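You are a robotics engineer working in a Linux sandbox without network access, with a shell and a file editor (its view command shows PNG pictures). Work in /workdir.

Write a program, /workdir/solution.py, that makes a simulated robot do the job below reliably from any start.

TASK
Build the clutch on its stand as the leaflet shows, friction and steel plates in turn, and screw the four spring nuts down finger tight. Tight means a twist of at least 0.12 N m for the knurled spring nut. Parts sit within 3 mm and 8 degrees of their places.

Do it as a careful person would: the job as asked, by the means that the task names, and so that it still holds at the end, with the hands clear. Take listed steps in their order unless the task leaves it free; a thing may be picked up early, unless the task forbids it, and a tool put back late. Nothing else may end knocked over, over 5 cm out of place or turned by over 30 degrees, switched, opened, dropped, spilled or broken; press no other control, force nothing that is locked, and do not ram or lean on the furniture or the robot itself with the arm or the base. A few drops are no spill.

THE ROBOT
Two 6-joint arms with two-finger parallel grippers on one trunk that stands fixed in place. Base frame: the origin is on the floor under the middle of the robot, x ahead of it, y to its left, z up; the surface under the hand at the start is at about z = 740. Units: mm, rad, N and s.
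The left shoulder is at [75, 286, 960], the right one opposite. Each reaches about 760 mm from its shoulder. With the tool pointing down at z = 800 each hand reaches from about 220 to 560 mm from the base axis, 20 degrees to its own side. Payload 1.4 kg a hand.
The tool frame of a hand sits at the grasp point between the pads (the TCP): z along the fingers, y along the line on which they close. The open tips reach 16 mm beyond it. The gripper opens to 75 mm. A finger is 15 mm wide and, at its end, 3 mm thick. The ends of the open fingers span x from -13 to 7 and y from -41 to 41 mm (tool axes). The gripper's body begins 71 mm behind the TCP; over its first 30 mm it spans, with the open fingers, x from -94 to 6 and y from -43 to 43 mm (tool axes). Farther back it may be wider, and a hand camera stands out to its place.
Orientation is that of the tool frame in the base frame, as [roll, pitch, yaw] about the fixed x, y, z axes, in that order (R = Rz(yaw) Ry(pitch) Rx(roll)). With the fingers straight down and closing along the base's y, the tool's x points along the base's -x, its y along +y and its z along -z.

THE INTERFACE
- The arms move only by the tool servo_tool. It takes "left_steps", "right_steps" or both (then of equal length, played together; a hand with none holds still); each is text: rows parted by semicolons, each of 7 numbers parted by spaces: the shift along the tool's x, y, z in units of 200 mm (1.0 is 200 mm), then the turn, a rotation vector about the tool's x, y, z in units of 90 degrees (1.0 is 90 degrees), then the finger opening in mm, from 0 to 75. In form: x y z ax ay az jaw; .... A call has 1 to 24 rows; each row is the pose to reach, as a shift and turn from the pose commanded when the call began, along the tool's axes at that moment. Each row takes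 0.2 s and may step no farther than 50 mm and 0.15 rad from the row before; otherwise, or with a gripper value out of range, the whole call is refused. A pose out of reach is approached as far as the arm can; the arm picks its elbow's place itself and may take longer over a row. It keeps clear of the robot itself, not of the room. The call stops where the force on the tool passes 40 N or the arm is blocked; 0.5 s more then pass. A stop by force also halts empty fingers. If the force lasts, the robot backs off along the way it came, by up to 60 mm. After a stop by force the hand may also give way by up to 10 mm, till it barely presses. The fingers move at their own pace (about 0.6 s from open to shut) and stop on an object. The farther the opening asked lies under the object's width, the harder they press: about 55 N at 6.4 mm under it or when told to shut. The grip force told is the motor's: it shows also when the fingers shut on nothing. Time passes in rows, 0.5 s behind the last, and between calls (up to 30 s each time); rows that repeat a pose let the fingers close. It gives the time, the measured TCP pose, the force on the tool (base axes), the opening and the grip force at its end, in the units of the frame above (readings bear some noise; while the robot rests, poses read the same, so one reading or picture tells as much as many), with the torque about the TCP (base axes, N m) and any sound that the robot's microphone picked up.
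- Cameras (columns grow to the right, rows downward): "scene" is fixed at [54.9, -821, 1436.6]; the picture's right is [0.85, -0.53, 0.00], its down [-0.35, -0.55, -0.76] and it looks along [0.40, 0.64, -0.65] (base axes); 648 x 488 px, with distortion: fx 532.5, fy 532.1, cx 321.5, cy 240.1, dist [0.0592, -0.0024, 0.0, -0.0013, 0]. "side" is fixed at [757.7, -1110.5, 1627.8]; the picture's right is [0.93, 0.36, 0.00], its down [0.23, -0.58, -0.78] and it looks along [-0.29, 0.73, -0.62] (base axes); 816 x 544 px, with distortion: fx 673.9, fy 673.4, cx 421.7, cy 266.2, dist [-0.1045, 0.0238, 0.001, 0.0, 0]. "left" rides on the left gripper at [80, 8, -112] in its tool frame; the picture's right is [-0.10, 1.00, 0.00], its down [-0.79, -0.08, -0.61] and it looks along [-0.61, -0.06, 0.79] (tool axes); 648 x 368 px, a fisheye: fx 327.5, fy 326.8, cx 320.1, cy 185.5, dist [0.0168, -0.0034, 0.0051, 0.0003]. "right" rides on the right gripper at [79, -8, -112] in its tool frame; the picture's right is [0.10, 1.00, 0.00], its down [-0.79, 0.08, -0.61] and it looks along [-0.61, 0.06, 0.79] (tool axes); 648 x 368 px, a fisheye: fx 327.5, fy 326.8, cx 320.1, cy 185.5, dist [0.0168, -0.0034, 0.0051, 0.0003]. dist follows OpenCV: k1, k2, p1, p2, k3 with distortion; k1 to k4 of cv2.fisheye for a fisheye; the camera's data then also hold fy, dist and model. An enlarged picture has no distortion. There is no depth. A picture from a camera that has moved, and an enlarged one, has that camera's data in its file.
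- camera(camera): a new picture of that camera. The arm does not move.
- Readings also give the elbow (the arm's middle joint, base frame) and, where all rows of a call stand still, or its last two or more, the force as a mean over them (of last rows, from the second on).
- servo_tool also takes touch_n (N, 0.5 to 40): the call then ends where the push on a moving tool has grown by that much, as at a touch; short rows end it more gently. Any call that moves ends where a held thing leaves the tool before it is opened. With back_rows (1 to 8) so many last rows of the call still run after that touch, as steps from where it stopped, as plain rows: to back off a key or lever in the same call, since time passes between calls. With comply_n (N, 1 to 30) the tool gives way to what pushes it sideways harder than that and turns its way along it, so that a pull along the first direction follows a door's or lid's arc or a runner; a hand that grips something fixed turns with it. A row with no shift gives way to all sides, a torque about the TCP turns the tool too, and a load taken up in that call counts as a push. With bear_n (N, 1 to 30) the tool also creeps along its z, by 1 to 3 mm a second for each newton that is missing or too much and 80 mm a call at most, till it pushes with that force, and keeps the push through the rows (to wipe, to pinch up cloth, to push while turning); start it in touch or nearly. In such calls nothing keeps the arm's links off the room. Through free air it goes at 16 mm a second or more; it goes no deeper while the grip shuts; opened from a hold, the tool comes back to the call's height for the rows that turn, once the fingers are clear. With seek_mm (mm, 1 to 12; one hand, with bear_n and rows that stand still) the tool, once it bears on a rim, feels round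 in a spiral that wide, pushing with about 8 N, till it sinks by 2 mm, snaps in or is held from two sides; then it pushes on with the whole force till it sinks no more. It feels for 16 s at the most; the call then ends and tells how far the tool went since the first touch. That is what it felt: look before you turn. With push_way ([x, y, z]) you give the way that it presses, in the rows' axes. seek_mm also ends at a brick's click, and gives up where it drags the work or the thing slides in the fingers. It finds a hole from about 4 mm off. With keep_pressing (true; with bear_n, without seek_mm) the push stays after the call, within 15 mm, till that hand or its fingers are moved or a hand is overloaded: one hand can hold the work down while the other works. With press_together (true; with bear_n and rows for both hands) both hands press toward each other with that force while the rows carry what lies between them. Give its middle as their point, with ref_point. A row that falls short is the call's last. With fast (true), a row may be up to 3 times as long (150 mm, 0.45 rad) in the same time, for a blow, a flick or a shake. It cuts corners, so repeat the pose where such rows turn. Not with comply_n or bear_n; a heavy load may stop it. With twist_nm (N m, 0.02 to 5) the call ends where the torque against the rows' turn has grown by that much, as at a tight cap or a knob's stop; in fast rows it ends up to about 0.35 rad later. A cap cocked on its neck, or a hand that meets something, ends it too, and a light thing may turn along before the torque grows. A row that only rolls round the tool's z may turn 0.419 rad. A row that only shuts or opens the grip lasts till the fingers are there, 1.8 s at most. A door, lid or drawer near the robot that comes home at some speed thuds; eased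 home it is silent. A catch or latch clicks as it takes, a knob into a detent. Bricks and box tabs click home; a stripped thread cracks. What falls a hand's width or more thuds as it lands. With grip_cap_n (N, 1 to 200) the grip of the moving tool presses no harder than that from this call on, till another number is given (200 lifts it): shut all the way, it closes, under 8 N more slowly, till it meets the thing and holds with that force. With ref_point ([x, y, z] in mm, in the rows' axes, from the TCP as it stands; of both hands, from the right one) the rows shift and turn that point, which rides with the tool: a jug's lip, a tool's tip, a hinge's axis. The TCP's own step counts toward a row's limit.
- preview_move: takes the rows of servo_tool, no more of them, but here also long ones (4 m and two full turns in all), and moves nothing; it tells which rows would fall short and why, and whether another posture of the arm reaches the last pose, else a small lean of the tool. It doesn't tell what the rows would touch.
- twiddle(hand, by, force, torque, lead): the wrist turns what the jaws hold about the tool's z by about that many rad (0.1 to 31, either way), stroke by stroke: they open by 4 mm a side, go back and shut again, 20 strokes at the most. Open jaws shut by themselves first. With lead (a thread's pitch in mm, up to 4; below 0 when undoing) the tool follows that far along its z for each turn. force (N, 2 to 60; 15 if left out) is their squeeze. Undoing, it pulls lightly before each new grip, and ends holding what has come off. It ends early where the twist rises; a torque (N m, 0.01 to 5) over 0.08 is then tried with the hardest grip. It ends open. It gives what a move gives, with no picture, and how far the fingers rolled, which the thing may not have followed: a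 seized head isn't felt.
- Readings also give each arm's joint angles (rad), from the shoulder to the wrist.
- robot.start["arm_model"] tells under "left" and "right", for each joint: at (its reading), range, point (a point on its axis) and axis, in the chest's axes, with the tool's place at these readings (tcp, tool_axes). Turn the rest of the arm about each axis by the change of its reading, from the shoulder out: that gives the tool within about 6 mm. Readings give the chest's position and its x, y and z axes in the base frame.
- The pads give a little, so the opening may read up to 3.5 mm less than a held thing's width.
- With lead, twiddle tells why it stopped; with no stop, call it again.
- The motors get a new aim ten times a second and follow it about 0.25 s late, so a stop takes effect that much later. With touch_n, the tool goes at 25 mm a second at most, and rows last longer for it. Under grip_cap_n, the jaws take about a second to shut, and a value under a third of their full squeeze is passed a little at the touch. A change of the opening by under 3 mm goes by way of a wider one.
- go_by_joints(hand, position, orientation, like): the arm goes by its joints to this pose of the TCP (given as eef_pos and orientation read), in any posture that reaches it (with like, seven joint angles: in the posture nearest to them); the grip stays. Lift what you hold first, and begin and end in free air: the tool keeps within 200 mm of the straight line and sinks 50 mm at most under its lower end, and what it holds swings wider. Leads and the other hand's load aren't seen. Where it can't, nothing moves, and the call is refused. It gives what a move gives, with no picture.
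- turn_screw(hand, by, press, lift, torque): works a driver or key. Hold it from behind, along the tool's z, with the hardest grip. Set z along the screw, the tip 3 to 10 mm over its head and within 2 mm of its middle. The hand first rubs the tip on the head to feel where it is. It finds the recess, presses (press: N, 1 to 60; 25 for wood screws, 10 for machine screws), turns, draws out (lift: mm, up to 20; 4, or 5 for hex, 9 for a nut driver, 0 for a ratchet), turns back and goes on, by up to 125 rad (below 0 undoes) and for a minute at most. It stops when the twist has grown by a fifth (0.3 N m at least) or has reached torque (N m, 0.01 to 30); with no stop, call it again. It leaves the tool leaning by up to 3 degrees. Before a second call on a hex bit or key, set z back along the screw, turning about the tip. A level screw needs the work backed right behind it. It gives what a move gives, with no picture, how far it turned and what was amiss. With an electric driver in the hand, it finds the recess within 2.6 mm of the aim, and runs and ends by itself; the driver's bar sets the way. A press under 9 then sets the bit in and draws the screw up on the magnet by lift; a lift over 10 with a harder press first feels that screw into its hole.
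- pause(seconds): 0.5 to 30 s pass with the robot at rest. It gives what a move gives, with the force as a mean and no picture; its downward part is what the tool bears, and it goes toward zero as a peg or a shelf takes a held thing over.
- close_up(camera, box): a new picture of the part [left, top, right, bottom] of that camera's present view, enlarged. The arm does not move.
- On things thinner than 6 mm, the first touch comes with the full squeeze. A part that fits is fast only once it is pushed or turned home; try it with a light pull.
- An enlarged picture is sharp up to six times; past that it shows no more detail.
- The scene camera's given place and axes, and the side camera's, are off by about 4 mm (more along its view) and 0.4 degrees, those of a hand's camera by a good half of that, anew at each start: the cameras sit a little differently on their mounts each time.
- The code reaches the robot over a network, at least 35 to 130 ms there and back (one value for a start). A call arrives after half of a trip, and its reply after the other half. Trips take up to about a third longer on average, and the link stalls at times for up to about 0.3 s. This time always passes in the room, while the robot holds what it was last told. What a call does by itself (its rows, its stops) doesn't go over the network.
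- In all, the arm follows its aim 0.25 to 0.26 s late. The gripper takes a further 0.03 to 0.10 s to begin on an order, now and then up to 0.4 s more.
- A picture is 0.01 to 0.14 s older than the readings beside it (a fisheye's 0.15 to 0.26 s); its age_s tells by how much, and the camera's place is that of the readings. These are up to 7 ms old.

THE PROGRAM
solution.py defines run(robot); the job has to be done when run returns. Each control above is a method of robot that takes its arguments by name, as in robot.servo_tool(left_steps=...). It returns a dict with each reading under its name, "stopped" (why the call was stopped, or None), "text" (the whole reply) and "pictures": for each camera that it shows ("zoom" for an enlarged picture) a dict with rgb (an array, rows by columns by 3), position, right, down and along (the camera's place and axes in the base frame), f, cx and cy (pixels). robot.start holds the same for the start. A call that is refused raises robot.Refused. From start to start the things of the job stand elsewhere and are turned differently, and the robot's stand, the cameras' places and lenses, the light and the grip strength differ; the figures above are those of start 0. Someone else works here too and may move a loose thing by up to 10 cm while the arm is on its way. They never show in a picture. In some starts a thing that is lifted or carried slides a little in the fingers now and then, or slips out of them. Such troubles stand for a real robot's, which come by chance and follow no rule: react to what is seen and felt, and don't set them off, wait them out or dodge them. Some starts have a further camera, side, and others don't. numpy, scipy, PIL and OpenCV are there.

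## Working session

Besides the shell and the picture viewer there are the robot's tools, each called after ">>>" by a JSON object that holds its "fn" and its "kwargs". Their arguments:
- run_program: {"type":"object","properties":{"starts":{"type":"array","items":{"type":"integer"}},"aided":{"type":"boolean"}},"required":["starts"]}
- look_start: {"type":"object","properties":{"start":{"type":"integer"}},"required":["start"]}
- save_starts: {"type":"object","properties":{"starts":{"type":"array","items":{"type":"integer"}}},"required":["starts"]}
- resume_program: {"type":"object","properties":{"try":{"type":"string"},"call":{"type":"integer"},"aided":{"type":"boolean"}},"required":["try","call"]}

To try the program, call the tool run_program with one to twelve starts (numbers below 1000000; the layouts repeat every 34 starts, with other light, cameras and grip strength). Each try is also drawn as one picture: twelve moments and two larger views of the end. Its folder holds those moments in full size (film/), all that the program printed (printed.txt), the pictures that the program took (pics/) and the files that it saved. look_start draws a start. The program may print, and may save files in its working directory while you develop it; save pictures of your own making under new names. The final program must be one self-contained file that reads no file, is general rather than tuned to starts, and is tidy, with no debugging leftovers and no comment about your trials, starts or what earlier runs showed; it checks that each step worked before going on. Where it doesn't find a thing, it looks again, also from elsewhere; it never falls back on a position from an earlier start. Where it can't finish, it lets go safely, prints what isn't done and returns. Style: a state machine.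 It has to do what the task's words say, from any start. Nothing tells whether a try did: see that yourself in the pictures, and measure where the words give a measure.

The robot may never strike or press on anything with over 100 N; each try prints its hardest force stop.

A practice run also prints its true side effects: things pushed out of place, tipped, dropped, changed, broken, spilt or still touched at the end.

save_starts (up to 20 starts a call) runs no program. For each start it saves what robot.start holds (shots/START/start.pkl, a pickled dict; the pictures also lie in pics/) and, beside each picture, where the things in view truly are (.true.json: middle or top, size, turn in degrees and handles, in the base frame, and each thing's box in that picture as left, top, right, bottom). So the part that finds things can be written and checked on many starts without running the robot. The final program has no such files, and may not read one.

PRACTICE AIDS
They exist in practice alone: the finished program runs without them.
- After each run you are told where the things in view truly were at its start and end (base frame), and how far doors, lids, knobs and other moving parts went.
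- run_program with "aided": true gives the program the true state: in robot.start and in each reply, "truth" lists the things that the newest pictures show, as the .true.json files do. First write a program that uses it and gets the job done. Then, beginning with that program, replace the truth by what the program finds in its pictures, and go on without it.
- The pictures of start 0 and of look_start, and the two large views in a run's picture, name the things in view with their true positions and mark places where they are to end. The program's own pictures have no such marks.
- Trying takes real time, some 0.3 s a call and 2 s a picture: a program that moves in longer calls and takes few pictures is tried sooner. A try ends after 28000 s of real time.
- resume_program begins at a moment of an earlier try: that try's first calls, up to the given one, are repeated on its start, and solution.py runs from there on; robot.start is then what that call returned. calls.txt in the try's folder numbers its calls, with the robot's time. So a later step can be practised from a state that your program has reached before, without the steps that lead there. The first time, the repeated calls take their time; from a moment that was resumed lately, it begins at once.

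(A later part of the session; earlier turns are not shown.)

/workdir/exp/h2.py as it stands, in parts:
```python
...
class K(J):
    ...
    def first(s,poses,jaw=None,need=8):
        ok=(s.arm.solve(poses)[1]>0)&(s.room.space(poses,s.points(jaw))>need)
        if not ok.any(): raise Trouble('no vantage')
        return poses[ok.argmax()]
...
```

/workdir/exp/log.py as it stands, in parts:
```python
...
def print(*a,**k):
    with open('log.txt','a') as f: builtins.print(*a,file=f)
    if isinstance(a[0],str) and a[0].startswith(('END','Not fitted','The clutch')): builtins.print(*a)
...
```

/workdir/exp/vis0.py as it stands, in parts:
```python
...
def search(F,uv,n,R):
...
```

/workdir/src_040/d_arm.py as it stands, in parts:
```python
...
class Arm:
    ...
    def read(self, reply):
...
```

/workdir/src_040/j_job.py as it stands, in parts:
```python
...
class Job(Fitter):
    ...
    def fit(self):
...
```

```bash
cd /workdir && cat lg st rs sh.py exp/log.py exp/L.py | head -220; ls runs | tail -30; diff src_039/i_hand.py src/i_hand.py | head -150
```

```text
#!/bin/bash
# lg run from to [width]: log lines between calls, without the survey's
python3 - "$@" <<'P'
import sys,re
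run=sys.argv[1]; a=int(sys.argv[2]) if len(sys.argv)>2 else 0; b=int(sys.argv[3]) if len(sys.argv)>3 else 99999; W=int(sys.argv[4]) if len(sys.argv)>4 else 170
n=0; survey=False
for l in open('/workdir/runs/%s/log.txt'%run):
    m=re.match(r'\s*\[(\d+)\]|\s*L(\d+)',l)
    if m: n=int(m.group(1) or m.group(2))
    if l.startswith('['): survey='SURVEY' in l
    elif survey and l.startswith('   '): continue
    if 'CHOOSE' in l: continue
    if a<=n<=b: print(re.sub(r' +',' ',l.rstrip()).replace('[ ','[')[:W])
P
#!/bin/bash
# st runs...: only the troubles and the ends
for r in "$@"; do echo "== $r"; python3 - $r <<'P'
import sys,re
n='';out=[]
for l in open('/workdir/runs/%s/log.txt'%sys.argv[1]):
    if l.startswith('['): n=' '.join(l.split()[:1]+l.split()[3:4])
    if l.startswith('[') and 'STAGE' in l: out.append(n+' stage')
    elif 'stopped' in l and 'twist' not in l or 'SLID' in l or re.match('[A-Z]',l): out.append(n+' '+l.strip()[:110])
print('; '.join(out))
P
done
#!/bin/bash
# rs run call [troubles] [last]: build a program that resumes there
cat > exp/x.py <<P

def run(robot):
    j,s=resume(robot,'$1',$2); G.t0=time.time(); G.last=${4:-99}; G.stop=lambda j,s: j.troubles>${3:-99}
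    drive(j,s)
P
python3 build.py exp/dev.py exp/log.py exp/x.py
import sys,cv2,numpy as np
run=sys.argv[1]; out=sys.argv[2]; ns=sys.argv[3:]
ims=[]
for n in ns:
    r=run
    if ':' in n: r,n=n.split(':')
    im=cv2.imread('/workdir/runs/%s/L%04d.jpg'%(r,int(n))); h,w=im.shape[:2]; s=500/max(h,w)
    im=cv2.resize(im,None,fx=s,fy=s,interpolation=cv2.INTER_AREA); c=np.zeros((500,500,3),np.uint8); c[:im.shape[0],:im.shape[1]]=im
    cv2.putText(c,r[-2:]+':'+n,(5,20),0,0.7,(0,255,255),2); ims.append(c)
k=3 if len(ims)!=4 else 2
while len(ims)%k: ims.append(np.zeros((500,500,3),np.uint8))
cv2.imwrite('/workdir/v/%s.png'%out,np.vstack([np.hstack(ims[i:i+k]) for i in range(0,len(ims),k)]))


# ----- development only: logging, snapshots, resuming -----
import json,glob
NAMES={'bronze bush':BUSH,'clutch basket':BASKET,'thrust washer':WASHER,'clutch hub':HUB,'friction plate':FRICTION_PLATE,'steel plate':STEEL_PLATE,'pressure plate':PRESSURE_PLATE,'release bearing':BEARING,'clutch spring':SPRING,'lifter pin':PIN,'knurled spring nut':NUT}
import builtins
def print(*a,**k):
    with open('log.txt','a') as f: builtins.print(*a,file=f)
    if isinstance(a[0],str) and a[0].startswith(('END','Not fitted','The clutch')): builtins.print(*a)
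class G: job=None; t0=time.time(); S=None; last=99; stop=None
def caller(skip=('home','see_clutch','held_at','w')):
    import sys
    f=sys._getframe(2); out=[]
    while f and len(out)<2:
        if f.f_code.co_name not in skip and not f.f_code.co_name.startswith('<'): out.append(f.f_code.co_name)
        f=f.f_back
    return '<'.join(out)
def true_of(kind,near,r=60):
    T=G.job.robot.truth
    if not T: return ''
    for t in T:
        if G.S is None and t['name']=='thrust washer': G.S=np.array([t['centre'][0]+187,t['centre'][1]-112,766.]); G.job.S=G.S
    if G.S is None: return ''
    c=[(np.array(t['centre'])-G.S,t) for t in T if NAMES.get(t['name']) is kind]
    c=sorted([x for x in c if norm(x[0]-near)<r],key=lambda x:norm(x[0]-near))[:1]
    return ' '.join('TRUE %s y%.0f t%.0f'%(p-EZ*kind.height/2,t['yaw'],t['tilt']) for p,t in c)
_look=Arm.look
def w(self,*a):
    v=_look(self,*a); j=G.job
    if j is not None:
        v.n=j.robot.n; p=j.robot.last['pictures']['zoom']
        cv2.imwrite('L%04d.jpg'%v.n,p['rgb'][...,::-1],[cv2.IMWRITE_JPEG_QUALITY,96,cv2.IMWRITE_JPEG_SAMPLING_FACTOR,cv2.IMWRITE_JPEG_SAMPLING_FACTOR_444])
        pickle.dump(dict(f=v.f,cx=v.centre[0],cy=v.centre[1],eye=v.eye,tool=self.tool,frame=self.frame,opening=self.opening,who=caller(),side=self.side,
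            held=j.held and (j.held.kind.name,j.hold),built=[(q.kind.name,q.T) for q in j.room.built],loose=[(q.kind.name,q.T,q.match) for q in j.room.loose],leaflet=j.room.leaflet,truth=j.robot.truth,args=a),open('L%04d.pk'%v.n,'wb'))
    return v
Arm.look=w
_register=register
def w(view,*a,**k):
    C,f=_register(view,*a,**k); j=G.job; s=''
    if j.held: T=C@j.arm.tool@j.hold; s='held %s %s'%(T[:3,3],true_of(j.held.kind,T[:3,3]))
    print('   L%d %s m=%.2f n=%d'%(view.n,caller(),f.match,f.count),step_to(pose(a[1]),f.T)/[1,1,1,DEG,DEG,DEG],s); return C,f
register=w
def wrapm(cls,name,after):
    old=getattr(cls,name)
    def w(self,*a,**k):
        before=dict(hold=getattr(self,'hold',None),T=[p.T for p in G.job.room.built]); r=old(self,*a,**k); after(self,r,before,*a,**k); return r
    setattr(cls,name,w)
def pp(p): return '%s%s t%.0f y%.0f m%.2f'%(p.kind.name.replace(' ','_'),p.middle.round(),tilt_of(p.T),yaw_of(p.T) if p.upright else p.heading,p.match)
wrapm(Fitter,'see_hold',lambda s,r,b:print('   L%d hold'%s.robot.n,step_to(s.arm.tool@b['hold'],s.held.T)/[1,1,1,DEG,DEG,DEG],'tilt %.1f open %.1f sq %.0f'%(tilt_of(s.held.T),s.arm.opening,s.arm.squeeze),true_of(s.held.kind,s.held.T[:3,3])))
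wrapm(Fitter,'see_site',lambda s,r,b,*a:s.room.fitted(BASKET) and print('   mate',*['%s %s %s'%(m.name[:6],show(p.T)[[0,1,5]],true_of(m,EZ*30)[5:]) for m in (BASKET,HUB,BEARING) for p in s.room.fitted(m)]))
_locate=locate
def w(view,*a,**k):
    f=_locate(view,*a,**k)
    if caller().startswith('home_on_part'): print('   L%d part m=%.2f n=%d'%(view.n,f.match,f.count),step_to(a[1],f.T)[:3])
    return f
locate=w
_recognise=recognise
def w(view,room,part,*a):
    s=_recognise(view,room,part,*a); print('   L%d seen'%view.n,s and pp(s),s and s.middle-part.middle); return s
recognise=w
wrapm(Fitter,'has_slid',lambda s,r,b,v:r and print('   SLID'))
wrapm(Fitter,'line_up',lambda s,r,b,goal,*a:print('   lined up',goal[:3,3],step_to(goal,s.arm.tool@s.hold)/[1,1,1,DEG,DEG,DEG]))
wrapm(Arm,'lower',lambda s,r,b,T:print('   lower left',(s.tool-T)[:3,3],s.force))
wrapm(Arm,'sink',lambda s,r,b,h:print('   sink left %.1f'%r,s.force))
wrapm(Fitter,'stroke',lambda s,r,b,start,post,angle,jaw,*a,**k:print('   stroke jaw %.0f'%jaw,r,'yaw %.0f of %.0f..%.0f'%(hand_yaw(s.arm.tool),hand_yaw(start),hand_yaw(start)-angle),(s.arm.tool-nut_pose(post,hand_yaw(s.arm.tool),hand_tilt(start)))[:3,3],'open %.1f sq %.0f tz %.2f'%(s.arm.opening,s.arm.squeeze,s.arm.torque[2]),s.arm.force,[l for l in s.robot.last['text'].split('\n') if 'sound' in l] or ''))
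wrapm(Job,'notice',lambda s,r,b,v:print('   L%d found'%v.n,'; '.join(pp(p) for p in r)))
_let_go=Fitter.let_go
def w(s,gap):
    T=s.arm.tool@s.hold; print('   let go at',T[:3,3],'tilt %.0f'%tilt_of(T),s.arm.force); _let_go(s,gap)
Fitter.let_go=w
_find_placed=find_placed
def w(view,step,seat,u):
    f=_find_placed(view,step,seat,u); print('   L%d placed m=%.2f n=%d'%(view.n,f.match,f.count),step_to(seat,f.T)/[1,1,1,DEG,DEG,DEG],true_of(step.kind,f.T[:3,3]+EZ*step.kind.height/2,30)); return f
find_placed=w
def drive(j,state):
    G.job=j; G.S=getattr(j,'S',None)
    while state is not State.DONE:
        j.n=j.robot.n; j.state=state.name; dump(j,'s%04d_%s.pkl'%(j.n,state.name))
        if len(j.room.built)>=G.last or G.stop and G.stop(j,state): print('STOP'); break
        extra=''
        if state in(State.LOOK,State.PICK):
            p=j.plan; T=p.part.T@p.grasp.local; extra='%s %s r%.0f yaw %.0f tilt %.0f w%.0f%s %s'%(p.arm.side,pp(p.part),p.rating,hand_yaw(T),hand_tilt(T),p.grasp.width,' stage' if p.spot is not None else '',true_of(p.part.kind,p.part.middle,25))
        print('[%d] t%.0f w%.0f #%d %s'%(j.n,j.robot.t,time.time()-G.t0,len(j.room.built),state.name),extra,flush=True)
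        was=state; state=j.advance(state)
        if was is State.SURVEY: print('   known','; '.join(pp(p) for p in j.room.loose),'leaflet',show(j.room.leaflet[0])[[0,1,5]],round(j.room.leaflet[1]))
        if was is State.PREPARE: print('   calib',show(inv(j.room.trunk)),len(j.sightings),[a.offsets/DEG for a in j.arms])
    print('END built %d calls %d t %.0f wall %.0f cpu %.0f'%(len(j.room.built),j.robot.n,j.robot.t,time.time()-G.t0,time.process_time()))
def resume(robot,run,call):
    path=sorted(glob.glob('/workdir/runs/%03d_*/s%04d_*.pkl'%(run,call)),key=os.path.getmtime)[0] if isinstance(run,int) else sorted(glob.glob('/workdir/runs/%s/s%04d_*.pkl'%(run,call)),key=os.path.getmtime)[0]
    robot=Rec(robot,call); j=load(open(path,'rb').read(),robot); G.job=j; G.S=getattr(j,'S',None); return j,State[j.state]
def run(robot):
    robot=Rec(robot); G.t0=time.time(); drive(Job(robot),State.PREPARE)
"""dev: load a saved look"""
exec(open('/workdir/lib.py').read())
KINDS={k.name:k for k in (BUSH,BASKET,WASHER,HUB,FRICTION_PLATE,STEEL_PLATE,PRESSURE_PLATE,BEARING,SPRING,NUT,PIN)}
def load_look(run,n):
    f='/workdir/runs/%s/L%04d'%(run,n); d=pickle.load(open(f+'.pk','rb')); d['rgb']=cv2.imread(f+'.jpg')[...,::-1]
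    v=View(d,d['eye'],[(sh,d['tool']@T) for sh,T in fingers(d['opening'])+alone(PALM)]+[(TRUNK,d['frame'])])
    room=Room(); room.leaflet=d['leaflet']; room.trunk=d['frame']
    room.built=[Part(KINDS[k],T) for k,T in d['built']]; room.loose=[Part(KINDS[k],T,m) for k,T,m in d['loose']]
    held=d['held'] and Part(KINDS[d['held'][0]],d['tool']@d['held'][1])
    return v,room,held,d
def looks(run,who=''):
    out=[]
    for f in sorted(glob.glob('/workdir/runs/%s/L*.pk'%run)):
        if who in pickle.load(open(f,'rb'))['who']: out.append(int(f[-7:-3]))
    return out
036_start20
036_start29
036_start5
036_start7
037_start5
038_start5
039_start34
039_start35
039_start36
039_start38
039_start41
039_start42
039_start43
039_start49
039_start51
039_start54
039_start63
039_start67
040_start34
040_start35
040_start36
040_start39
040_start42
040_start44
040_start49
040_start55
040_start63
040_start67
041_start67
042_start67
16,19c16,19
<     def home_on_part(self, part, doubt, span):
<         """Learns where the arm is from a part. Tells whether that is seen in its place, or else is hidden from here."""
<         kind = part.kind
<         view = self.arm.look(part.middle, kind.radius + span + 4)
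---
>     def home_on_part(self, part, first):
>         """Learns where the arm is from a part, unless that is hidden. Tells whether it rests as it was thought to."""
>         arm, kind, span = self.arm, part.kind, 15 if first else 5
>         view = arm.look(part.middle, kind.radius + span + 4)
21,25c21,37
<         fit = locate(view, kind.detail, part.T, doubt, span, (0,) if kind.period else kind.turns, kind.grain)
<         if fit.match < 0.2 or fit.count < 40:
<             return view.shows(part.skin + 2 * EZ).mean() < 0.5
<         own_turn = 0 if kind.period else yaw_of(inv(part.T) @ fit.T)
<         self.arm.frame = part.T @ spin(own_turn) @ inv(fit.T) @ self.arm.frame
---
>         if kind.large or kind is WASHER:
>             doubt = part.doubt(10, 4, 1, 6) if first else part.doubt(3, 2, 1, 3)
>             fit = locate(view, kind.detail, part.T, doubt, span, grain=kind.grain)
>             seen = Part(kind, fit.T) if fit.match > 0.2 and fit.count >= 40 else None
>         else:
>             seen = recognise(view, self.room, part, span, first)
>         if seen is None:
>             if view.shows(part.skin + 2 * EZ).mean() > 0.5:
>                 raise Trouble("the %s is not where it was" % kind.name)
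>             return True
>         agreement = seen.T[:3, 2] @ part.T[:3, 2]
>         if (abs(agreement) if kind in ALIKE else agreement) < np.cos(14 * DEG):
>             part.T = seen.T
>             return False
>         swing = spin(wrap(part.heading - seen.heading, 180) * (15 < tilt_of(part.T) < 165))
>         correction = part.T @ inv(seen.T) if kind.large else pose(part.middle) @ swing @ pose(-seen.middle)
>         arm.frame = correction @ arm.frame
29c41
<         """Closes in on the part by eye, grips it and lifts it."""
---
>         """Closes in on the part by eye, grips it and lifts it. Leaves it if it turns out to rest otherwise."""
34,35c46,47
<         if not self.home_on_part(part, part.doubt(10, 4, 1, 6), 15):
<             raise Trouble("the %s is not where it was" % part.kind.name)
---
>         if not self.home_on_part(part, True):
>             return
40,41c52,53
<             if not self.home_on_part(part, part.doubt(3, 2, 1, 3), 5):
<                 raise Trouble("the %s has moved" % part.kind.name)
---
>             if not self.home_on_part(part, False):
>                 return
45c57
<         if arm.sink(tool[2, 3]) > 6.5:
---
>         if arm.sink(tool[2, 3]) > (6.5 if part.kind.large else 4):
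185c197
<     def enter(self, step, seat, release, twist):
---
>     def enter(self, step, seat, release):
196,198c208
<             if twist:
<                 arm.move(arm.arc(down, gate[:3, 3], -twist, 8)[1:])
<             elif arm.tool[2, 3] > down[2, 3] + 1.5:
---
>             if arm.tool[2, 3] > down[2, 3] + 1.5:
222c232,235
<         """Swings the open hand back to start, grips the nut and turns it clockwise. Tells why it stopped, if it did."""
---
>         """Swings the open hand back to start, grips the nut and turns it clockwise.
> 
>         Tells why it stopped early, if it did: the twist has grown, or the pads have slipped off the nut.
>         """
230c243,246
<         return arm.send(forth[1:] + forth[-1:], **options)
---
>         stopped = arm.send(forth[1:] + forth[-1:], **options) or ""
>         if stopped and "torque" not in stopped and "held thing" not in stopped:
>             raise Trouble(stopped)
>         return stopped
```

```bash
cd /workdir && sed -n 120,240p src/b_shapes.py
```

```text
    """The finger on the tool's +y side as the hand camera sees it, with its pad at y = 0."""
    layers = [(15.5, -2.25, 6, 2.55), (13, -7.25, 6.5, 2.75), (0, -19, 6.5, 5), (-12, -25.5, 6.5, 7),
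              (-30, -38.5, 6.5, 14.5), (-48, -50.5, 6.5, 22)]
    corners = [np.array([(x, y, z) for x in (x0, x1) for y in (0, t)], float) for z, x0, x1, t in layers]
    pairs = list(zip(corners, corners[1:]))
    shape = Shape(blocks=[np.vstack(pair) for pair in pairs], spacing=1)
    lines = [(a[3], b[3]) for a, b in pairs] + [(a[0], b[0]) for a, b in pairs[:4]]
    lines += [corners[0][ends] for ends in ([2, 3], [0, 2], [0, 1])]
    shape.creases = np.vstack([shape.line(*ends) for ends in lines])
    return shape


def basket_shape():
    def half(side):
        layers = (8.1, 0, 0), (26.5, 0, 0), (29, 2.5, 1.5)
        return np.array([(x, side * y, z) for z, cut, thin in layers for x, y in (
            (51.4 + thin, 0), (55.15, 0), (49.7 + thin + cut / 5, 13.4 - cut), (53.15 + cut / 5, 14.1 - cut))])
    rivets = [(33.1 * np.cos(a), 33.1 * np.sin(a), 4, 8.6) for a in np.arange(8) * np.pi / 4]
    return Shape([ring(13.5, 58.8, 0, 5.3), ring(13.5, 16, 5.3, 18.3), ring(16, 54.9, 5.3, 8.1)],
                 around(8, half(1), 22.5) + around(8, half(-1), 22.5), rivets, spacing=2.5)


def hub_shape():
    posts = [ring(0, *size, *post) for post in POSTS for size in ((4.5, 16.5, 40.75), (3, 42.25, 52.25))]
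    teeth = around(12, block((3.75, 33, 38.3, 3.75), (14.75, 33, 38.3, 3.75), (18.5, 33, 35, 0.3)))
    square = around(4, [(6.5, -6.5, 16.5), (6.5, 6.5, 16.5)])
    return Shape([ring(0, 49.75, 0, 3.75), ring(32, 34, 3.75, 18.5), ring(0, 32, 3.75, 16.5)] + posts,
                 teeth, lines=square, spacing=2.5)


def steel_plate_shape():
    tooth = block(*[(z, x, x, half) for x, half in ((36.4, 4.4), (39.7, 5)) for z in (0, 1.6)])
    shape = Shape([ring(39.4, 49.3, 0, 1.6)], around(12, tooth, 15))
    x, y = shape.creases[:, :2].T
    seams = (abs(np.hypot(x, y) - 39.6) < 0.45) & (abs(wrap(np.arctan2(y, x) / DEG, 30)) > 7.7)
    shape.creases = shape.creases[~seams]
    return shape


def pressure_plate_shape():
    return Shape([ring(9, 49.2, 0, 7), ring(14.9, 17.4, 7, 16.9), ring(9, 14.9, 7, 12.1)],
                 around(4, block((7, 30.1, 46.4, 1.25), (8.2, 30.1, 46.4, 1.25))),
                 [(*post, 5.3, 7) for post in POSTS])


class Kind:
    """A sort of part. Its origin is the middle of its underside.

    period: the turn in degrees after which it looks alike, 0 if it is round.
    grip: its width between the pads, the height of the pinch, and how far the fingertips
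    reach below the pinch. bulk: rings that enclose it. detail: its shape from close by.
    turns: those about its axis that are hard to tell apart.
    """

    def __init__(self, name, shape, period, grip, bulk=None, detail=None, turns=(0,)):
        self.name, self.shape, self.period = name, shape, period
        self.detail, self.turns = alone(detail or shape), turns
        self.width, self.pinch, self.reach = grip
        self.bulk = shape.rings * (1, 1, 0, 1, 1, 1) if bulk is None else np.array(bulk, float)
        self.radius, self.height = self.bulk[:, 3].max(), self.bulk[:, 5].max()
        self.large = self.radius > 30
        self.grain = 1 if self.large else 0.5
        a = np.arange(16) * np.pi / 8
        self.skin = np.vstack([np.c_[x + r * np.cos(a), y + r * np.sin(a), z + 0 * a]
                               for x, y, _, r, *ends in self.bulk[:3] for z in np.linspace(*ends, 2 if self.large else 5)])


POSTS = [(18.75, 18.75), (18.75, -18.75), (-18.75, 18.75), (-18.75, -18.75)]
PITCH = 1    # of the studs on the hub's posts
FLUTES = 24  # round a nut
PIN_STEM = 11.2
FINGER = finger_shape()
PALM = Shape(blocks=[block((-100, -94, 10, 75), (-53, -94, 10, 75))])
SHELF = 0, 0, 164, 434, 798, 860  # the robot's own shelf, on which its arms stand, in its base frame
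TRUNK = Shape(blocks=[cuboid(*np.add(SHELF, (0, 0, 6, 6, 0, 0)))], spacing=100)
STAND = Shape(
    [ring(0, 20.8, 0, 10), ring(0, 8.4, 10, 29.7)],
    [block((-12, -60.65, 60.65, 60.65), (0, -59.85, 59.85, 59.85)),
     block((29.7, -5.9, 5.9, 5.9), (38.6, -5.9, 5.9, 5.9), (42.5, -3.1, 3.1, 3.1))],
    spacing=3)

# The stand's board, with the rails, pegs and block that are made to hold the parts.
BOARD_TOP, TABLE_TOP, RAIL_TOP = -16, -26, -9.5
BOARD = -65.5, 0, 161, 440, TABLE_TOP, BOARD_TOP
BLOCK = -188, -112.5, 14.5, 14.5, BOARD_TOP, -3
RAILS = [(x, y + side, 51, 3.2, BOARD_TOP, RAIL_TOP) for side in (-26, 26)
         for x, y in ((14.5, 215), (14.5, 360), (-142.5, 360), (14.5, -360), (-142.5, -360))]
PEGS = [ring(0, 4, BOARD_TOP, RAIL_TOP, -120, y) for y in (-66.5, -22, 22, 66.5)]
PEDESTAL = ring(0, 14, BOARD_TOP, -9, -187.5, 112.5)
TRAY = Shape(PEGS, [cuboid(*box) for box in [BOARD, BLOCK] + RAILS], [(*BLOCK[:2], 6, BLOCK[5])], spacing=3)

BUSH = Kind("bush", Shape(tube(8.9, 12.06, 0, 18.1, 1, 0.7), spacing=1), 0, (24, 11, 6))
BASKET = Kind("basket", basket_shape(), 45, (32, 15, 4.5),
              [ring(0, 58.5, 0, 6.5), ring(0, 16, 0, 18.3), ring(51, 55.2, 0, 29)])
WASHER = Kind("thrust washer", Shape([ring(9, 16, 0, 1.9)], spacing=1), 0, (32, 1, 4))
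HUB = Kind("hub", hub_shape(), 90, (62, 34, 9),
           [ring(0, 49.75, 0, 3.75), ring(0, 38.3, 0, 18.5)]
           + [ring(0, radius, 0, top, *post) for post in POSTS for radius, top in ((4.5, 41), (3, 52.5))])
FRICTION_PLATE = Kind(
    "friction plate", Shape([ring(39.8, 49.5, 0, 3)], around(8, block((0.7, 48.5, 54.9, 6), (2.5, 48.5, 54.9, 6)))),
    45, (9.75, 1.5, 4.5), [ring(39.8, 55, 0, 3)])
STEEL_PLATE = Kind("steel plate", steel_plate_shape(), 30, (13, 0.8, 4.2), [ring(36.3, 49.5, 0, 2)], turns=(0, 15))
PRESSURE_PLATE = Kind("pressure plate", pressure_plate_shape(), 90, (35, 14.5, 4.5),
                      [ring(0, 49.5, 0, 6), ring(0, 17.5, 0, 17)])
BEARING = Kind(
    "release bearing",
    Shape(tube(6.05, 14, 0, 8, 0.35, 0.4), circles=[(0, 0, r, z) for r in (8.25, 12) for z in (0, 8)], spacing=1),
    0, (28, 6, 3.5))
SPRING = Kind("spring", Shape([ring(5.45, 7.3, 0.7, 19.3)], spacing=0.8), 0, (14.6, 10.5, 5.5), [ring(0, 7.3, 0, 20)],
              Coil(6.5, 0.9, (0, 0.3, 5.3, 5.6), (0.9, 0.9, 19.1, 19.1)), range(0, 360, 30))
NUT = Kind("spring nut", Shape([ring(2.6, 8, 0, 11.2), ring(3.2, 7.4, 1, 11.8)], circles=[(0, 0, 3.3, 0)], spacing=0.8),
           0, (16, 7.5, 5))
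PIN = Kind("lifter pin", Shape([ring(0, 5.65, 1, PIN_STEM), ring(0, 9, PIN_STEM, 19.2), ring(0, 4.75, 0, 5)],
                              spacing=0.8), 0, (18, 16, 4))
PLATES = FRICTION_PLATE, STEEL_PLATE
ALIKE = BUSH, WASHER, BEARING, SPRING  # at both ends


def fingers(opening):
    side = pose(EY * opening / 2)
    return [(FINGER, side), (FINGER, np.diag([1.0, -1, 1, 1]) @ side)]
```

```bash
cd /workdir && ./lg 040_start34 800 1130 150 | grep -v "stroke jaw 14" | grep -v "mate\|see_site" | cut -c1-150 | head -190
```

```text
 [834] stopped: stopped in row 7 (right hand): the torque grew by the amount asked; the commanded pose is now the measured one
 stroke jaw 0 stopped in row 7 (right hand): the torque grew by the amount asked; the commanded pose is now the measured one yaw 78 of 99..9 [-0.3 -0.
[836] t1452 w2526 #16 CHECK
 L838 placed m=0.43 n=200 [0.2 1.4 0.7 0.2 -0.8 0. ]
[838] t1455 w2535 #17 LOOK right spring_nut[-245. -133. -20.] t180 y-175 m0.69 r13 yaw 82 tilt 50 w16 stage
 L840 look<advance m=0.43 n=189 [-1.7 2.8 -4.6 0.1 -0.8 0.2]
 L840 found spring_nut[-246. -132. -21.] t0 y-0 m0.66
[840] t1464 w2546 #17 PICK right spring_nut[-246. -132. -21.] t0 y-0 m0.66 r26 yaw 82 tilt 15 w16
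 L843 seen spring_nut[-245. -133. -19.] t1 y-0 m0.60 [0.7 -0.6 1.7]
 L845 seen spring_nut[-246. -132. -19.] t0 y-0 m0.63 [-0.2 0. 1.6]
 sink left 1.0 [-1.8 0.1 4.1]
 L853 hold [-1.8 0.5 0.6 0.1 0.4 -0. ] tilt 0.5 open 14.8 sq 50
[853] t1488 w2571 #17 FIT
 L856 hold [0.3 0.1 -0.2 0.2 -0. -0. ] tilt 0.7 open 14.8 sq 50
 L860 line_up<enter m=0.30 n=2169 [0.1 -0.4 0. -0. -0.1 -0. ] held [-18.8 -15.5 76.4]
 L862 line_up<enter m=0.31 n=2088 [-0.5 0.6 -0.1 0. -0. -0. ] held [-20.2 -16.9 75.5]
 L864 line_up<enter m=0.31 n=2120 [0.1 0. 0.1 0. -0. -0. ] held [-19.6 -16.8 75.3]
 lined up [-20.7 -16.7 71.8] [1.2 -0.1 3.5 -0. -0.5 0. ]
 sink left 0.3 [-1.6 -1.5 1.4]
 lower left [-0.2 -0.2 2.7] [1.2 0.8 3.7]
 L868 enter<fit m=0.32 n=1979 [0.1 0.1 -0. 0.1 -0. -0. ] held [-20.9 -16.9 69.7]
 L871 line_up<enter m=0.31 n=2153 [0.2 -0.2 -0.1 -0. 0. 0. ] held [-18.3 -15.8 75.3]
 lined up [-19.5 -16.3 71.8] [1.2 0.5 3.5 0.3 -0.3 0.2]
 sink left 0.2 [-1.6 -0.6 0.8]
 lower left [-0.1 -0.6 2.5] [0.7 1.4 3.2]
 L876 enter<fit m=0.31 n=2011 [0.2 -0.6 -0.2 -0. -0.1 -0. ] held [-19.7 -16.4 69.7]
 L879 line_up<enter m=0.31 n=2100 [-0. 0.5 0.5 -0. 0. -0. ] held [-20.3 -17.4 74.7]
 L881 line_up<enter m=0.31 n=2051 [-0.7 0.5 0.6 -0. 0.1 0. ] held [-22.1 -16.9 75.5]
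 L883 line_up<enter m=0.31 n=2082 [0.9 -0.9 -0.4 0. -0. -0. ] held [-21.6 -16.1 75.7]
 L885 line_up<enter m=0.32 n=2044 [-0.7 0.2 -0.2 -0. 0. -0. ] held [-21.3 -16.6 74.9]
 lined up [-22. -17. 71.8] [0.7 0.4 3.1 0.1 -0.5 -0. ]
 sink left 0.1 [-3. -2.8 2.8]
 lower left [0.3 0.2 2.6] [1.6 0.5 3.7]
 L889 enter<fit m=0.32 n=1968 [0.1 0.1 -0.1 0.1 -0. -0. ] held [-21.6 -16.8 69.7]
 L892 line_up<enter m=0.31 n=2108 [0.6 -1. 0. -0.1 0. -0. ] held [-21.5 -14.2 76.3]
 L894 line_up<enter m=0.31 n=2104 [-0.5 0.8 0. -0. 0. -0. ] held [-19.6 -15.9 75.4]
 L896 line_up<enter m=0.31 n=2125 [0.2 0.1 -0.1 0. -0. 0. ] held [-19.4 -15.2 75. ]
 L898 line_up<enter m=0.31 n=2093 [-0.1 0.3 0.3 0. 0. 0. ] held [-20.9 -15. 75.1]
 L900 line_up<enter m=0.32 n=2151 [0.2 -0.9 -0.4 -0. 0. -0. ] held [-19.2 -14.9 76.1]
 L902 line_up<enter m=0.31 n=2147 [-0.1 0.6 0.3 -0. -0. -0. ] held [-19.1 -14.1 75.7]
 L904 line_up<enter m=0.31 n=2095 [0. 0.1 0.1 0. -0.1 0. ] held [-19.6 -15. 74. ]
 L906 line_up<enter m=0.31 n=2036 [0.2 -0.2 0. 0. -0. 0. ] held [-22.7 -15.7 74.8]
 L908 line_up<enter m=0.31 n=2087 [-0.4 0.3 -0.2 -0. 0. -0. ] held [-20.3 -14.7 75. ]
 lined up [-21.1 -15.4 71.8] [0.8 0.7 3.2 0.3 -0.4 -0. ]
 sink left 0.9 [0.6 -0.9 0. ]
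 lower left [-0.6 -0.2 2.5] [0.3 -0.1 3.7]
 L912 enter<fit m=0.32 n=1964 [0.1 -0. 0. 0.1 -0.1 -0. ] held [-21.6 -15.5 69.6]
 L915 line_up<enter m=0.31 n=2125 [0.2 -0.8 0.1 -0. 0. -0. ] held [-19.9 -17. 75.2]
 lined up [-20.4 -17.9 71.8] [0.5 1. 3.4 0.2 -0.4 0.1]
 sink left 0.1 [-1.7 -1. 0.6]
 lower left [0.1 0.3 2.6] [1.6 1. 2.4]
 L920 enter<fit m=0.32 n=2007 [0.2 -0.2 -0. 0. -0.1 0. ] held [-20.3 -17.4 69.7]
 L923 line_up<enter m=0.31 n=2169 [-0. 0.6 0.1 -0. 0.1 -0. ] held [-17.7 -16.5 75.4]
 L925 line_up<enter m=0.31 n=2169 [-0.4 -0.1 0. -0. 0. 0. ] held [-17.3 -15.6 75.3]
 lined up [-18.4 -16. 71.8] [1.1 0.5 3.5 0.2 -0.3 -0. ]
 sink left -0.0 [-1. 0.4 1.8]
 lower left [-0.1 -0. 2.6] [1.3 0.7 3.7]
 L930 enter<fit m=0.31 n=2030 [0.3 0.7 -0.1 0.1 -0. 0. ] held [-18.8 -16.6 69.7]
 L933 line_up<enter m=0.31 n=2036 [-0. -0.2 0.2 -0. 0. 0. ] held [-22. -17.1 73.6]
 lined up [-23.1 -17.3 71.8] [1.1 0.1 1.8 0.1 -0.2 -0.1]
 sink left -0.2 [-0.9 0.3 1.9]
 lower left [0.4 -0.7 2.5] [0.9 0.2 3.5]
 L938 enter<fit m=0.32 n=1951 [-0.1 -0.4 -0.2 0. -0. 0. ] held [-22.5 -17.6 69.7]
Fit: the spring nut does not go in
[939] t1596 w2760 #17 RECOVER
[941] t1599 w2763 #17 STAGE
 let go at [-75.6 -120.5 -17.2] tilt 0 [-1.6 0.1 0.6]
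[951] t1618 w2792 #17 LOOK right spring_nut[-76. -121. -10.] t0 y-72 m0.66 r28 yaw 15 tilt 15 w16
 L953 look<advance m=0.26 n=243 [-1.9 -0.2 0.1 -0.5 -0. -0.6]
 L953 found spring_nut[-77. -121. -10.] t0 y178 m0.54
[953] t1621 w2797 #17 PICK right spring_nut[-77. -121. -10.] t0 y178 m0.54 r28 yaw 15 tilt 15 w16
 L956 seen spring_nut[-75. -121. -11.] t1 y178 m0.61 [1.9 -0.3 -1. ]
 L958 seen spring_nut[-78. -120. -10.] t0 y178 m0.59 [-0.5 0.7 0.2]
 sink left -0.0 [-1.5 0.3 1.4]
 L964 hold [0.6 0.4 -0.2 0.4 -0.9 -0. ] tilt 1.1 open 14.5 sq 49
[964] t1639 w2817 #17 FIT
 L967 hold [0.4 0.2 -0.4 0.1 0. 0. ] tilt 0.4 open 14.5 sq 49
 L970 line_up<enter m=0.29 n=2138 [-0.1 0.6 0.1 0. -0.1 0. ] held [-19.4 -17.9 76.3]
 L972 line_up<enter m=0.29 n=2135 [-0.2 0.4 -0.1 -0. -0.1 0. ] held [-20. -16.7 76.3]
 lined up [-20.6 -16.8 71.8] [0.7 0.1 4.5 0.2 -0.4 -0. ]
 sink left 0.8 [-1.2 -0.7 1.2]
 lower left [2.3 0.8 0.3] [1.3 1.1 -0.9]
 L976 enter<fit m=0.29 n=1970 [-0.2 0.2 0.1 0.1 -0. 0. ] held [-17.9 -16. 67.1]
 let go at [-17.9 -16. 67.1] tilt 1 [1.9 0.5 0.6]
[978] t1657 w2843 #17 CHECK
 L980 placed m=0.41 n=246 [0.1 0.1 6.9 -1.1 0.6 0.1]
[980] t1658 w2845 #17 SCREW
 L985 straddle<screw m=0.28 n=2454 [0.9 -0.6 0.3 0.1 0. -0. ]
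 [1020] stopped: stopped in row 6 (right hand): the torque grew by the amount asked; the commanded pose is now the measured one
 stroke jaw 0 stopped in row 6 (right hand): the torque grew by the amount asked; the commanded pose is now the measured one yaw 78 of 97..7 [0.4 -0.4
[1022] t1773 w3086 #17 CHECK
 L1024 placed m=0.41 n=214 [0.3 0.3 0.7 0.6 0.3 -0. ]
[1024] t1775 w3092 #18 LOOK right spring_nut[-240. 207. -18.] t89 y175 m0.58 r11 yaw 175 tilt 15 w16 stage
 L1027 look<advance m=0.66 n=51 [-4.1 -0. 0.4 0. -0. 0.5]
 L1027 found spring_nut[-242. 204. -19.] t90 y179 m0.60
[1027] t1784 w3104 #18 PICK right spring_nut[-242. 204. -19.] t90 y179 m0.60 r14 yaw 89 tilt 15 w12 stage
 L1030 seen spring_nut[-239. 207. -15.] t90 y177 m0.60 [3.3 3.3 3.6]
 L1032 seen spring_nut[-241. 203. -18.] t90 y179 m0.62 [0.8 -0.6 0.5]
 sink left 0.3 [0.4 -0.9 0.7]
 L1038 hold [-0.2 0.5 -0.3 0. 0.4 0.2] tilt 89.8 open 10.5 sq 48
[1038] t1808 w3126 #18 STAGE
 let go at [-175.9 216.4 -4.9] tilt 90 [0. -0.7 0.7]
[1046] t1826 w3150 #18 LOOK right spring_nut[-179. 211. -5.] t90 y-124 m0.60 r19 yaw 56 tilt 45 w16 stage
 L1048 look<advance m=0.53 n=180 [0.1 0.8 2.3 0.3 -0.2 -0. ]
 L1048 found spring_nut[-175. 211. -8.] t91 y-124 m0.50
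[1048] t1832 w3158 #18 PICK right spring_nut[-175. 211. -8.] t91 y-124 m0.50 r19 yaw 56 tilt 45 w16 stage
 L1051 seen spring_nut[-175. 212. -6.] t90 y-124 m0.61 [0.2 0.8 2. ]
 L1053 seen spring_nut[-176. 211. -7.] t90 y-124 m0.58 [-1.1 -0.2 0.9]
 sink left -0.5 [0.5 0.7 1. ]
 L1060 hold [-0.7 0.5 -0. -0.7 0.5 0.5] tilt 90.6 open 14.4 sq 49
[1060] t1853 w3177 #18 STAGE
 let go at [-175.4 211.3 -6.3] tilt 16 [0.8 0.3 1. ]
[1068] t1872 w3201 #18 LOOK right spring_nut[-177. 212. -10.] t0 y146 m0.50 r28 yaw 30 tilt 15 w16
 L1070 look<advance m=0.45 n=106 [1.4 4.2 -0.2 -0.6 -0.8 -0.5]
 L1070 found spring_nut[-173. 208. -10.] t0 y179 m0.54
[1070] t1876 w3205 #18 PICK right spring_nut[-173. 208. -10.] t0 y179 m0.54 r28 yaw 30 tilt 15 w16
 L1073 seen spring_nut[-173. 209. -9.] t2 y179 m0.57 [-0.4 1.3 1. ]
 L1075 seen spring_nut[-172. 207. -10.] t2 y179 m0.57 [0.6 -0.5 0.7]
 sink left 2.0 [-1.3 -1.5 2.7]
 L1082 hold [-0.3 1.2 0.4 -0.3 -1.4 -0. ] tilt 1.4 open 14.5 sq 46
[1082] t1894 w3228 #18 FIT
 L1085 hold [0. 0.3 -0.1 0.6 0.2 0. ] tilt 0.7 open 14.5 sq 45
 L1089 line_up<enter m=0.30 n=2756 [-0.2 -0.2 -0.3 -0. 0. 0. ] held [18.9 -20.3 75.3]
 L1091 line_up<enter m=0.30 n=2769 [0. 0.3 0.2 -0. -0. 0. ] held [16.5 -20.6 75.5]
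 L1093 line_up<enter m=0.30 n=2757 [0.4 -1. 0.1 -0. 0. 0. ] held [17.9 -19.5 74.1]
 lined up [17.4 -20.3 71.8] [0.6 0.8 2.3 0.1 -0.5 -0.1]
 sink left 0.9 [-1.3 -0.7 -0.1]
 lower left [0.9 1.3 2. ] [0.5 0.7 0.7]
 L1097 enter<fit m=0.30 n=2730 [-0.1 0.5 -0.4 0.1 0. 0. ] held [18.4 -19.3 69.5]
 L1101 line_up<enter m=0.30 n=2748 [-1. 0.9 0.7 -0.1 0. 0. ] held [19.7 -19.7 75.3]
 lined up [18.5 -19.7 71.8] [1.1 -0.1 3.5 0.2 -0.5 -0. ]
 sink left -0.6 [-0.9 0.9 1.6]
 lower left [-0.1 -0.7 2.2] [2.4 1. 2. ]
 L1106 enter<fit m=0.29 n=2744 [0.6 0.2 -0.2 0.1 0. 0. ] held [18. -20.5 69.5]
 L1110 line_up<enter m=0.30 n=2761 [0.1 -1.1 -0.1 -0. -0. 0. ] held [17.1 -19.5 75.3]
 L1112 line_up<enter m=0.30 n=2745 [0.3 0. -0. -0. -0. 0. ] held [17.1 -19.1 76.2]
 L1114 line_up<enter m=0.30 n=2767 [-0.1 -0.1 0.2 -0.1 -0.1 0. ] held [16.6 -19.9 75. ]
 L1116 line_up<enter m=0.29 n=2771 [-0.4 0.6 -0.2 0. 0.1 0. ] held [16.6 -20.8 75.6]
 lined up [16.2 -20.9 71.8] [0.4 0.1 3.8 0. -0.2 0. ]
 sink left 0.8 [0.2 0.1 0.4]
 lower left [1.6 0.9 2.3] [0.1 0.4 1.4]
 L1120 enter<fit m=0.29 n=2744 [0.2 0.1 -0.1 0.1 0.1 0. ] held [17.6 -20. 69.5]
 let go at [17.6 -20. 69.5] tilt 0 [1.4 0.5 1.4]
[1122] t1947 w3310 #18 CHECK
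 L1124 placed m=0.16 n=247 [-2.6 4.6 4.3 -1. -0.9 -0. ]
 L1126 placed m=0.17 n=247 [-4.2 0.9 -2. -0.7 -1.4 0. ]
 L1128 placed m=0.16 n=238 [2.3 4.7 11.8 -1.8 5. -0. ]
Check: the spring nut is not to be seen in its place
[1128] t1958 w3323 #18 RECOVER
[1128] t1958 w3323 #18 SURVEY
```

```bash
cd /workdir && python3 sh.py 040_start34 a 864 868 938 976 1120 1124
```

```text
(no output)
```

View /workdir/v/a.png

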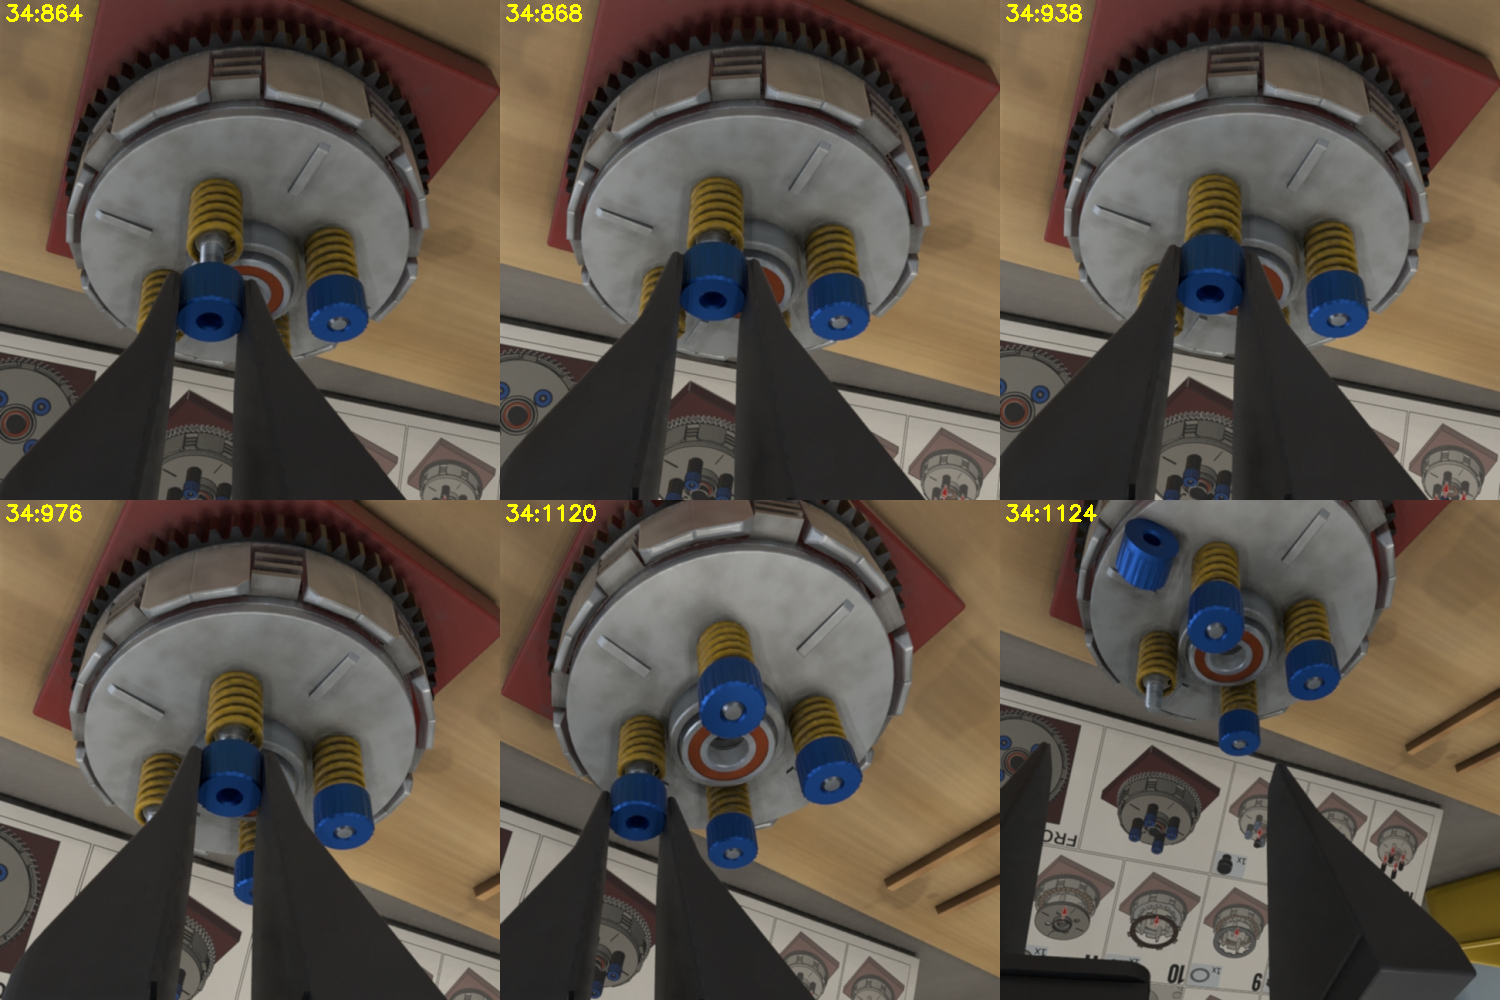

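```bash
cd /workdir && cat > exp/stall.py <<'P'
import re,glob,sys,numpy as np
num=lambda s:np.array([float(x) for x in s.split()])
names=['bush','basket','washer','hub']+['pl']*5+['pp','bearing']+['spring']*4+['nut']*4+['pin']
want=sys.argv[1]
for run in sorted(glob.glob('/workdir/runs/0[34]*')):
    if run.split('/')[-1]<sys.argv[2]: continue
    try: L=open(run+'/log.txt').read().split('\n')
    except: continue
    k=None; out=[]; goal=None; left=None; first=None
    for l in L:
        m=re.match(r'\[(\d+)\].*#(\d+) (\w+)',l)
        if m:
            k=int(m.group(2)); 
            if m.group(3)=='FIT' and k<20 and names[k]==want: out.append('|'); first=None
        if k is None or k>=20 or names[k]!=want: continue
        m=re.search(r'lined up \[(.*?)\]',l)
        if m:
            goal=num(m.group(1)); left=None
            if first is None: first=goal
        m=re.search(r'lower left \[(.*?)\]',l)
        if m: left=num(m.group(1))[2]
        m=re.search(r'enter<fit.*held \[(.*?)\]',l)
        if m and first is not None:
            p=num(m.group(1)); out.append('(%.1f,%.1f,%.1f%s)'%(p[0]-first[0],p[1]-first[1],p[2],'*' if left and left>1.5 else ''))
    print(run.split('/')[-1][1:].replace('_start',':'),''.join(out)[:420])
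P
python3 exp/stall.py nut 039
```

```text
39:34 |(1.8,-1.2,65.6)|(1.7,0.0,65.4)|(1.7,-0.4,66.0)|(1.0,-0.6,77.7)(1.1,-3.4,74.7)(0.9,-1.1,76.2)(3.4,-1.9,80.1)(0.0,-0.4,72.4)(2.4,-4.7,75.0)(0.2,1.7,72.6)|(2.7,-0.6,77.4)(0.8,-2.2,76.6)(0.5,-0.9,69.5)
39:35 |(2.6,-0.1,66.0)|(1.9,-0.8,66.2)|(1.8,-0.3,66.1)||(3.1,1.8,72.1)(5.0,0.0,80.1)(0.9,0.0,70.7)(1.7,0.4,72.0)(1.2,-0.7,72.4)(6.5,2.1,78.3)(1.8,0.3,69.7)|(2.4,0.2,75.2)(4.6,0.3,71.1)(-2.2,0.0,71.9)(1.4,1.1,72.9)(3.6,-1.3,71.1)(6.0,-1.4,72.4)(1.3,2.0,73.9)|(1.2,0.1,70.6)(3.6,0.7,72.3)(1.0,1.3,73.8)(1.5,0.3,69.8)(1.8,-1.3,74.1)(4.8,1.2,74.2)(0.7,0.0,74.0)|(2.4,0.2,75.0)(4.8,-1.7,72.2)(1.8,1.3,74.3)(2.8,-0.2,70.9)(2.9,0.1,7
39:36 
39:38 |(0.3,-0.8,70.0)(2.9,-2.1,73.7)(0.5,-0.3,69.1)|(2.2,-0.2,66.2)|(1.5,-1.3,70.7)(2.7,-0.6,69.1)|(1.2,-0.3,67.7)
39:41 |(2.7,-0.8,66.0)|(1.8,0.3,66.0)||(1.6,0.5,66.7)|(2.0,-0.8,65.7)
39:42 
39:43 |(1.5,0.0,66.0)|(1.7,-0.9,66.1)|(2.0,-1.2,65.5)|(0.8,-0.5,65.6)
39:49 |(0.3,-1.3,66.0)|(1.1,-0.3,65.8)|(1.1,0.0,65.9)|(2.1,-0.3,68.1)
39:51 |(1.4,0.1,66.3)|(1.8,0.6,65.8)|(1.6,-1.6,69.7)(2.6,-2.2,74.8)(1.7,-2.0,66.5)|(2.4,-0.3,70.1)(2.9,-0.8,70.4)(1.3,-0.7,70.6)(2.8,-0.8,66.1)
39:54 |(3.0,-0.7,66.3)|(2.1,-0.9,66.4)||(1.0,-1.6,70.3)(2.1,-0.3,65.7)|(0.9,-0.6,75.1)(1.3,-0.7,70.8)(1.9,-1.3,65.8)
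39:63 |(1.3,-1.6,66.4)||(1.8,0.6,66.4)|||||(3.0,-0.7,65.7)|(1.2,-0.5,67.3)
39:67 
40:34 |(0.4,-0.2,69.7*)(0.6,0.7,69.8*)(-0.8,-0.7,69.7*)(1.5,2.8,67.9)|(0.4,0.4,70.7*)(2.2,1.0,65.9)|(-0.2,-0.2,69.7*)(1.0,0.3,69.7*)(-0.9,-0.1,69.7*)(-0.9,1.2,69.6*)(0.4,-0.7,69.7*)(1.9,0.1,69.7*)(-1.8,-0.9,69.7*)|(2.7,0.8,67.1)|(1.0,1.0,69.5*)(0.6,-0.2,69.5*)(0.2,0.3,69.5*)
40:35 |(2.3,0.6,70.4*)(4.0,1.8,68.6)|(1.6,1.2,70.2*)(3.6,1.4,66.3)|(-3.6,-0.4,71.6)|(1.6,0.4,69.9*)|(1.9,0.1,70.6*)||(2.1,1.1,67.4)|(3.0,1.6,72.4*)(3.7,1.3,70.7*)(2.1,0.0,70.9*)(1.7,1.8,71.4*)(1.6,-0.3,71.3*)(3.0,1.8,71.5*)(-0.1,0.0,72.2*)||(2.0,0.4,71.7*)(3.0,1.5,72.1*)(1.4,0.4,70.8*)(2.2,3.0,70.8*)(3.0,-0.5,71.7*)(3.0,1.5,70.9*)(-1.6,0.3,71.0*)|(2.2,0.9,70.6*)(2.0,1.7,71.5*)(1.2,1.0,70.7*)(2.0,2.6,70.6*)(3.0,-0.7,70.6*)(
40:36 
40:39 
40:42 |(-0.5,0.2,69.4*)
40:44 
40:49 |(1.6,0.5,66.1)|(0.6,0.2,69.7*)(1.7,-0.2,69.4*)|(-0.1,0.0,70.1*)(2.7,0.9,65.1)|(1.5,-0.3,69.3*)
40:55 |(1.1,1.1,69.7*)(0.3,0.4,69.8*)(-1.4,0.1,69.6*)(0.6,2.0,69.7*)(0.5,-0.7,69.7*)(1.2,0.9,69.7*)(-1.2,0.3,69.8*)|(-0.2,0.3,70.2*)(3.2,0.9,68.8)|(3.0,0.8,67.5)|(-0.8,-0.8,68.8)|(1.7,-2.4,70.9*)(3.6,-4.2,67.2)
40:63 
40:67 
```

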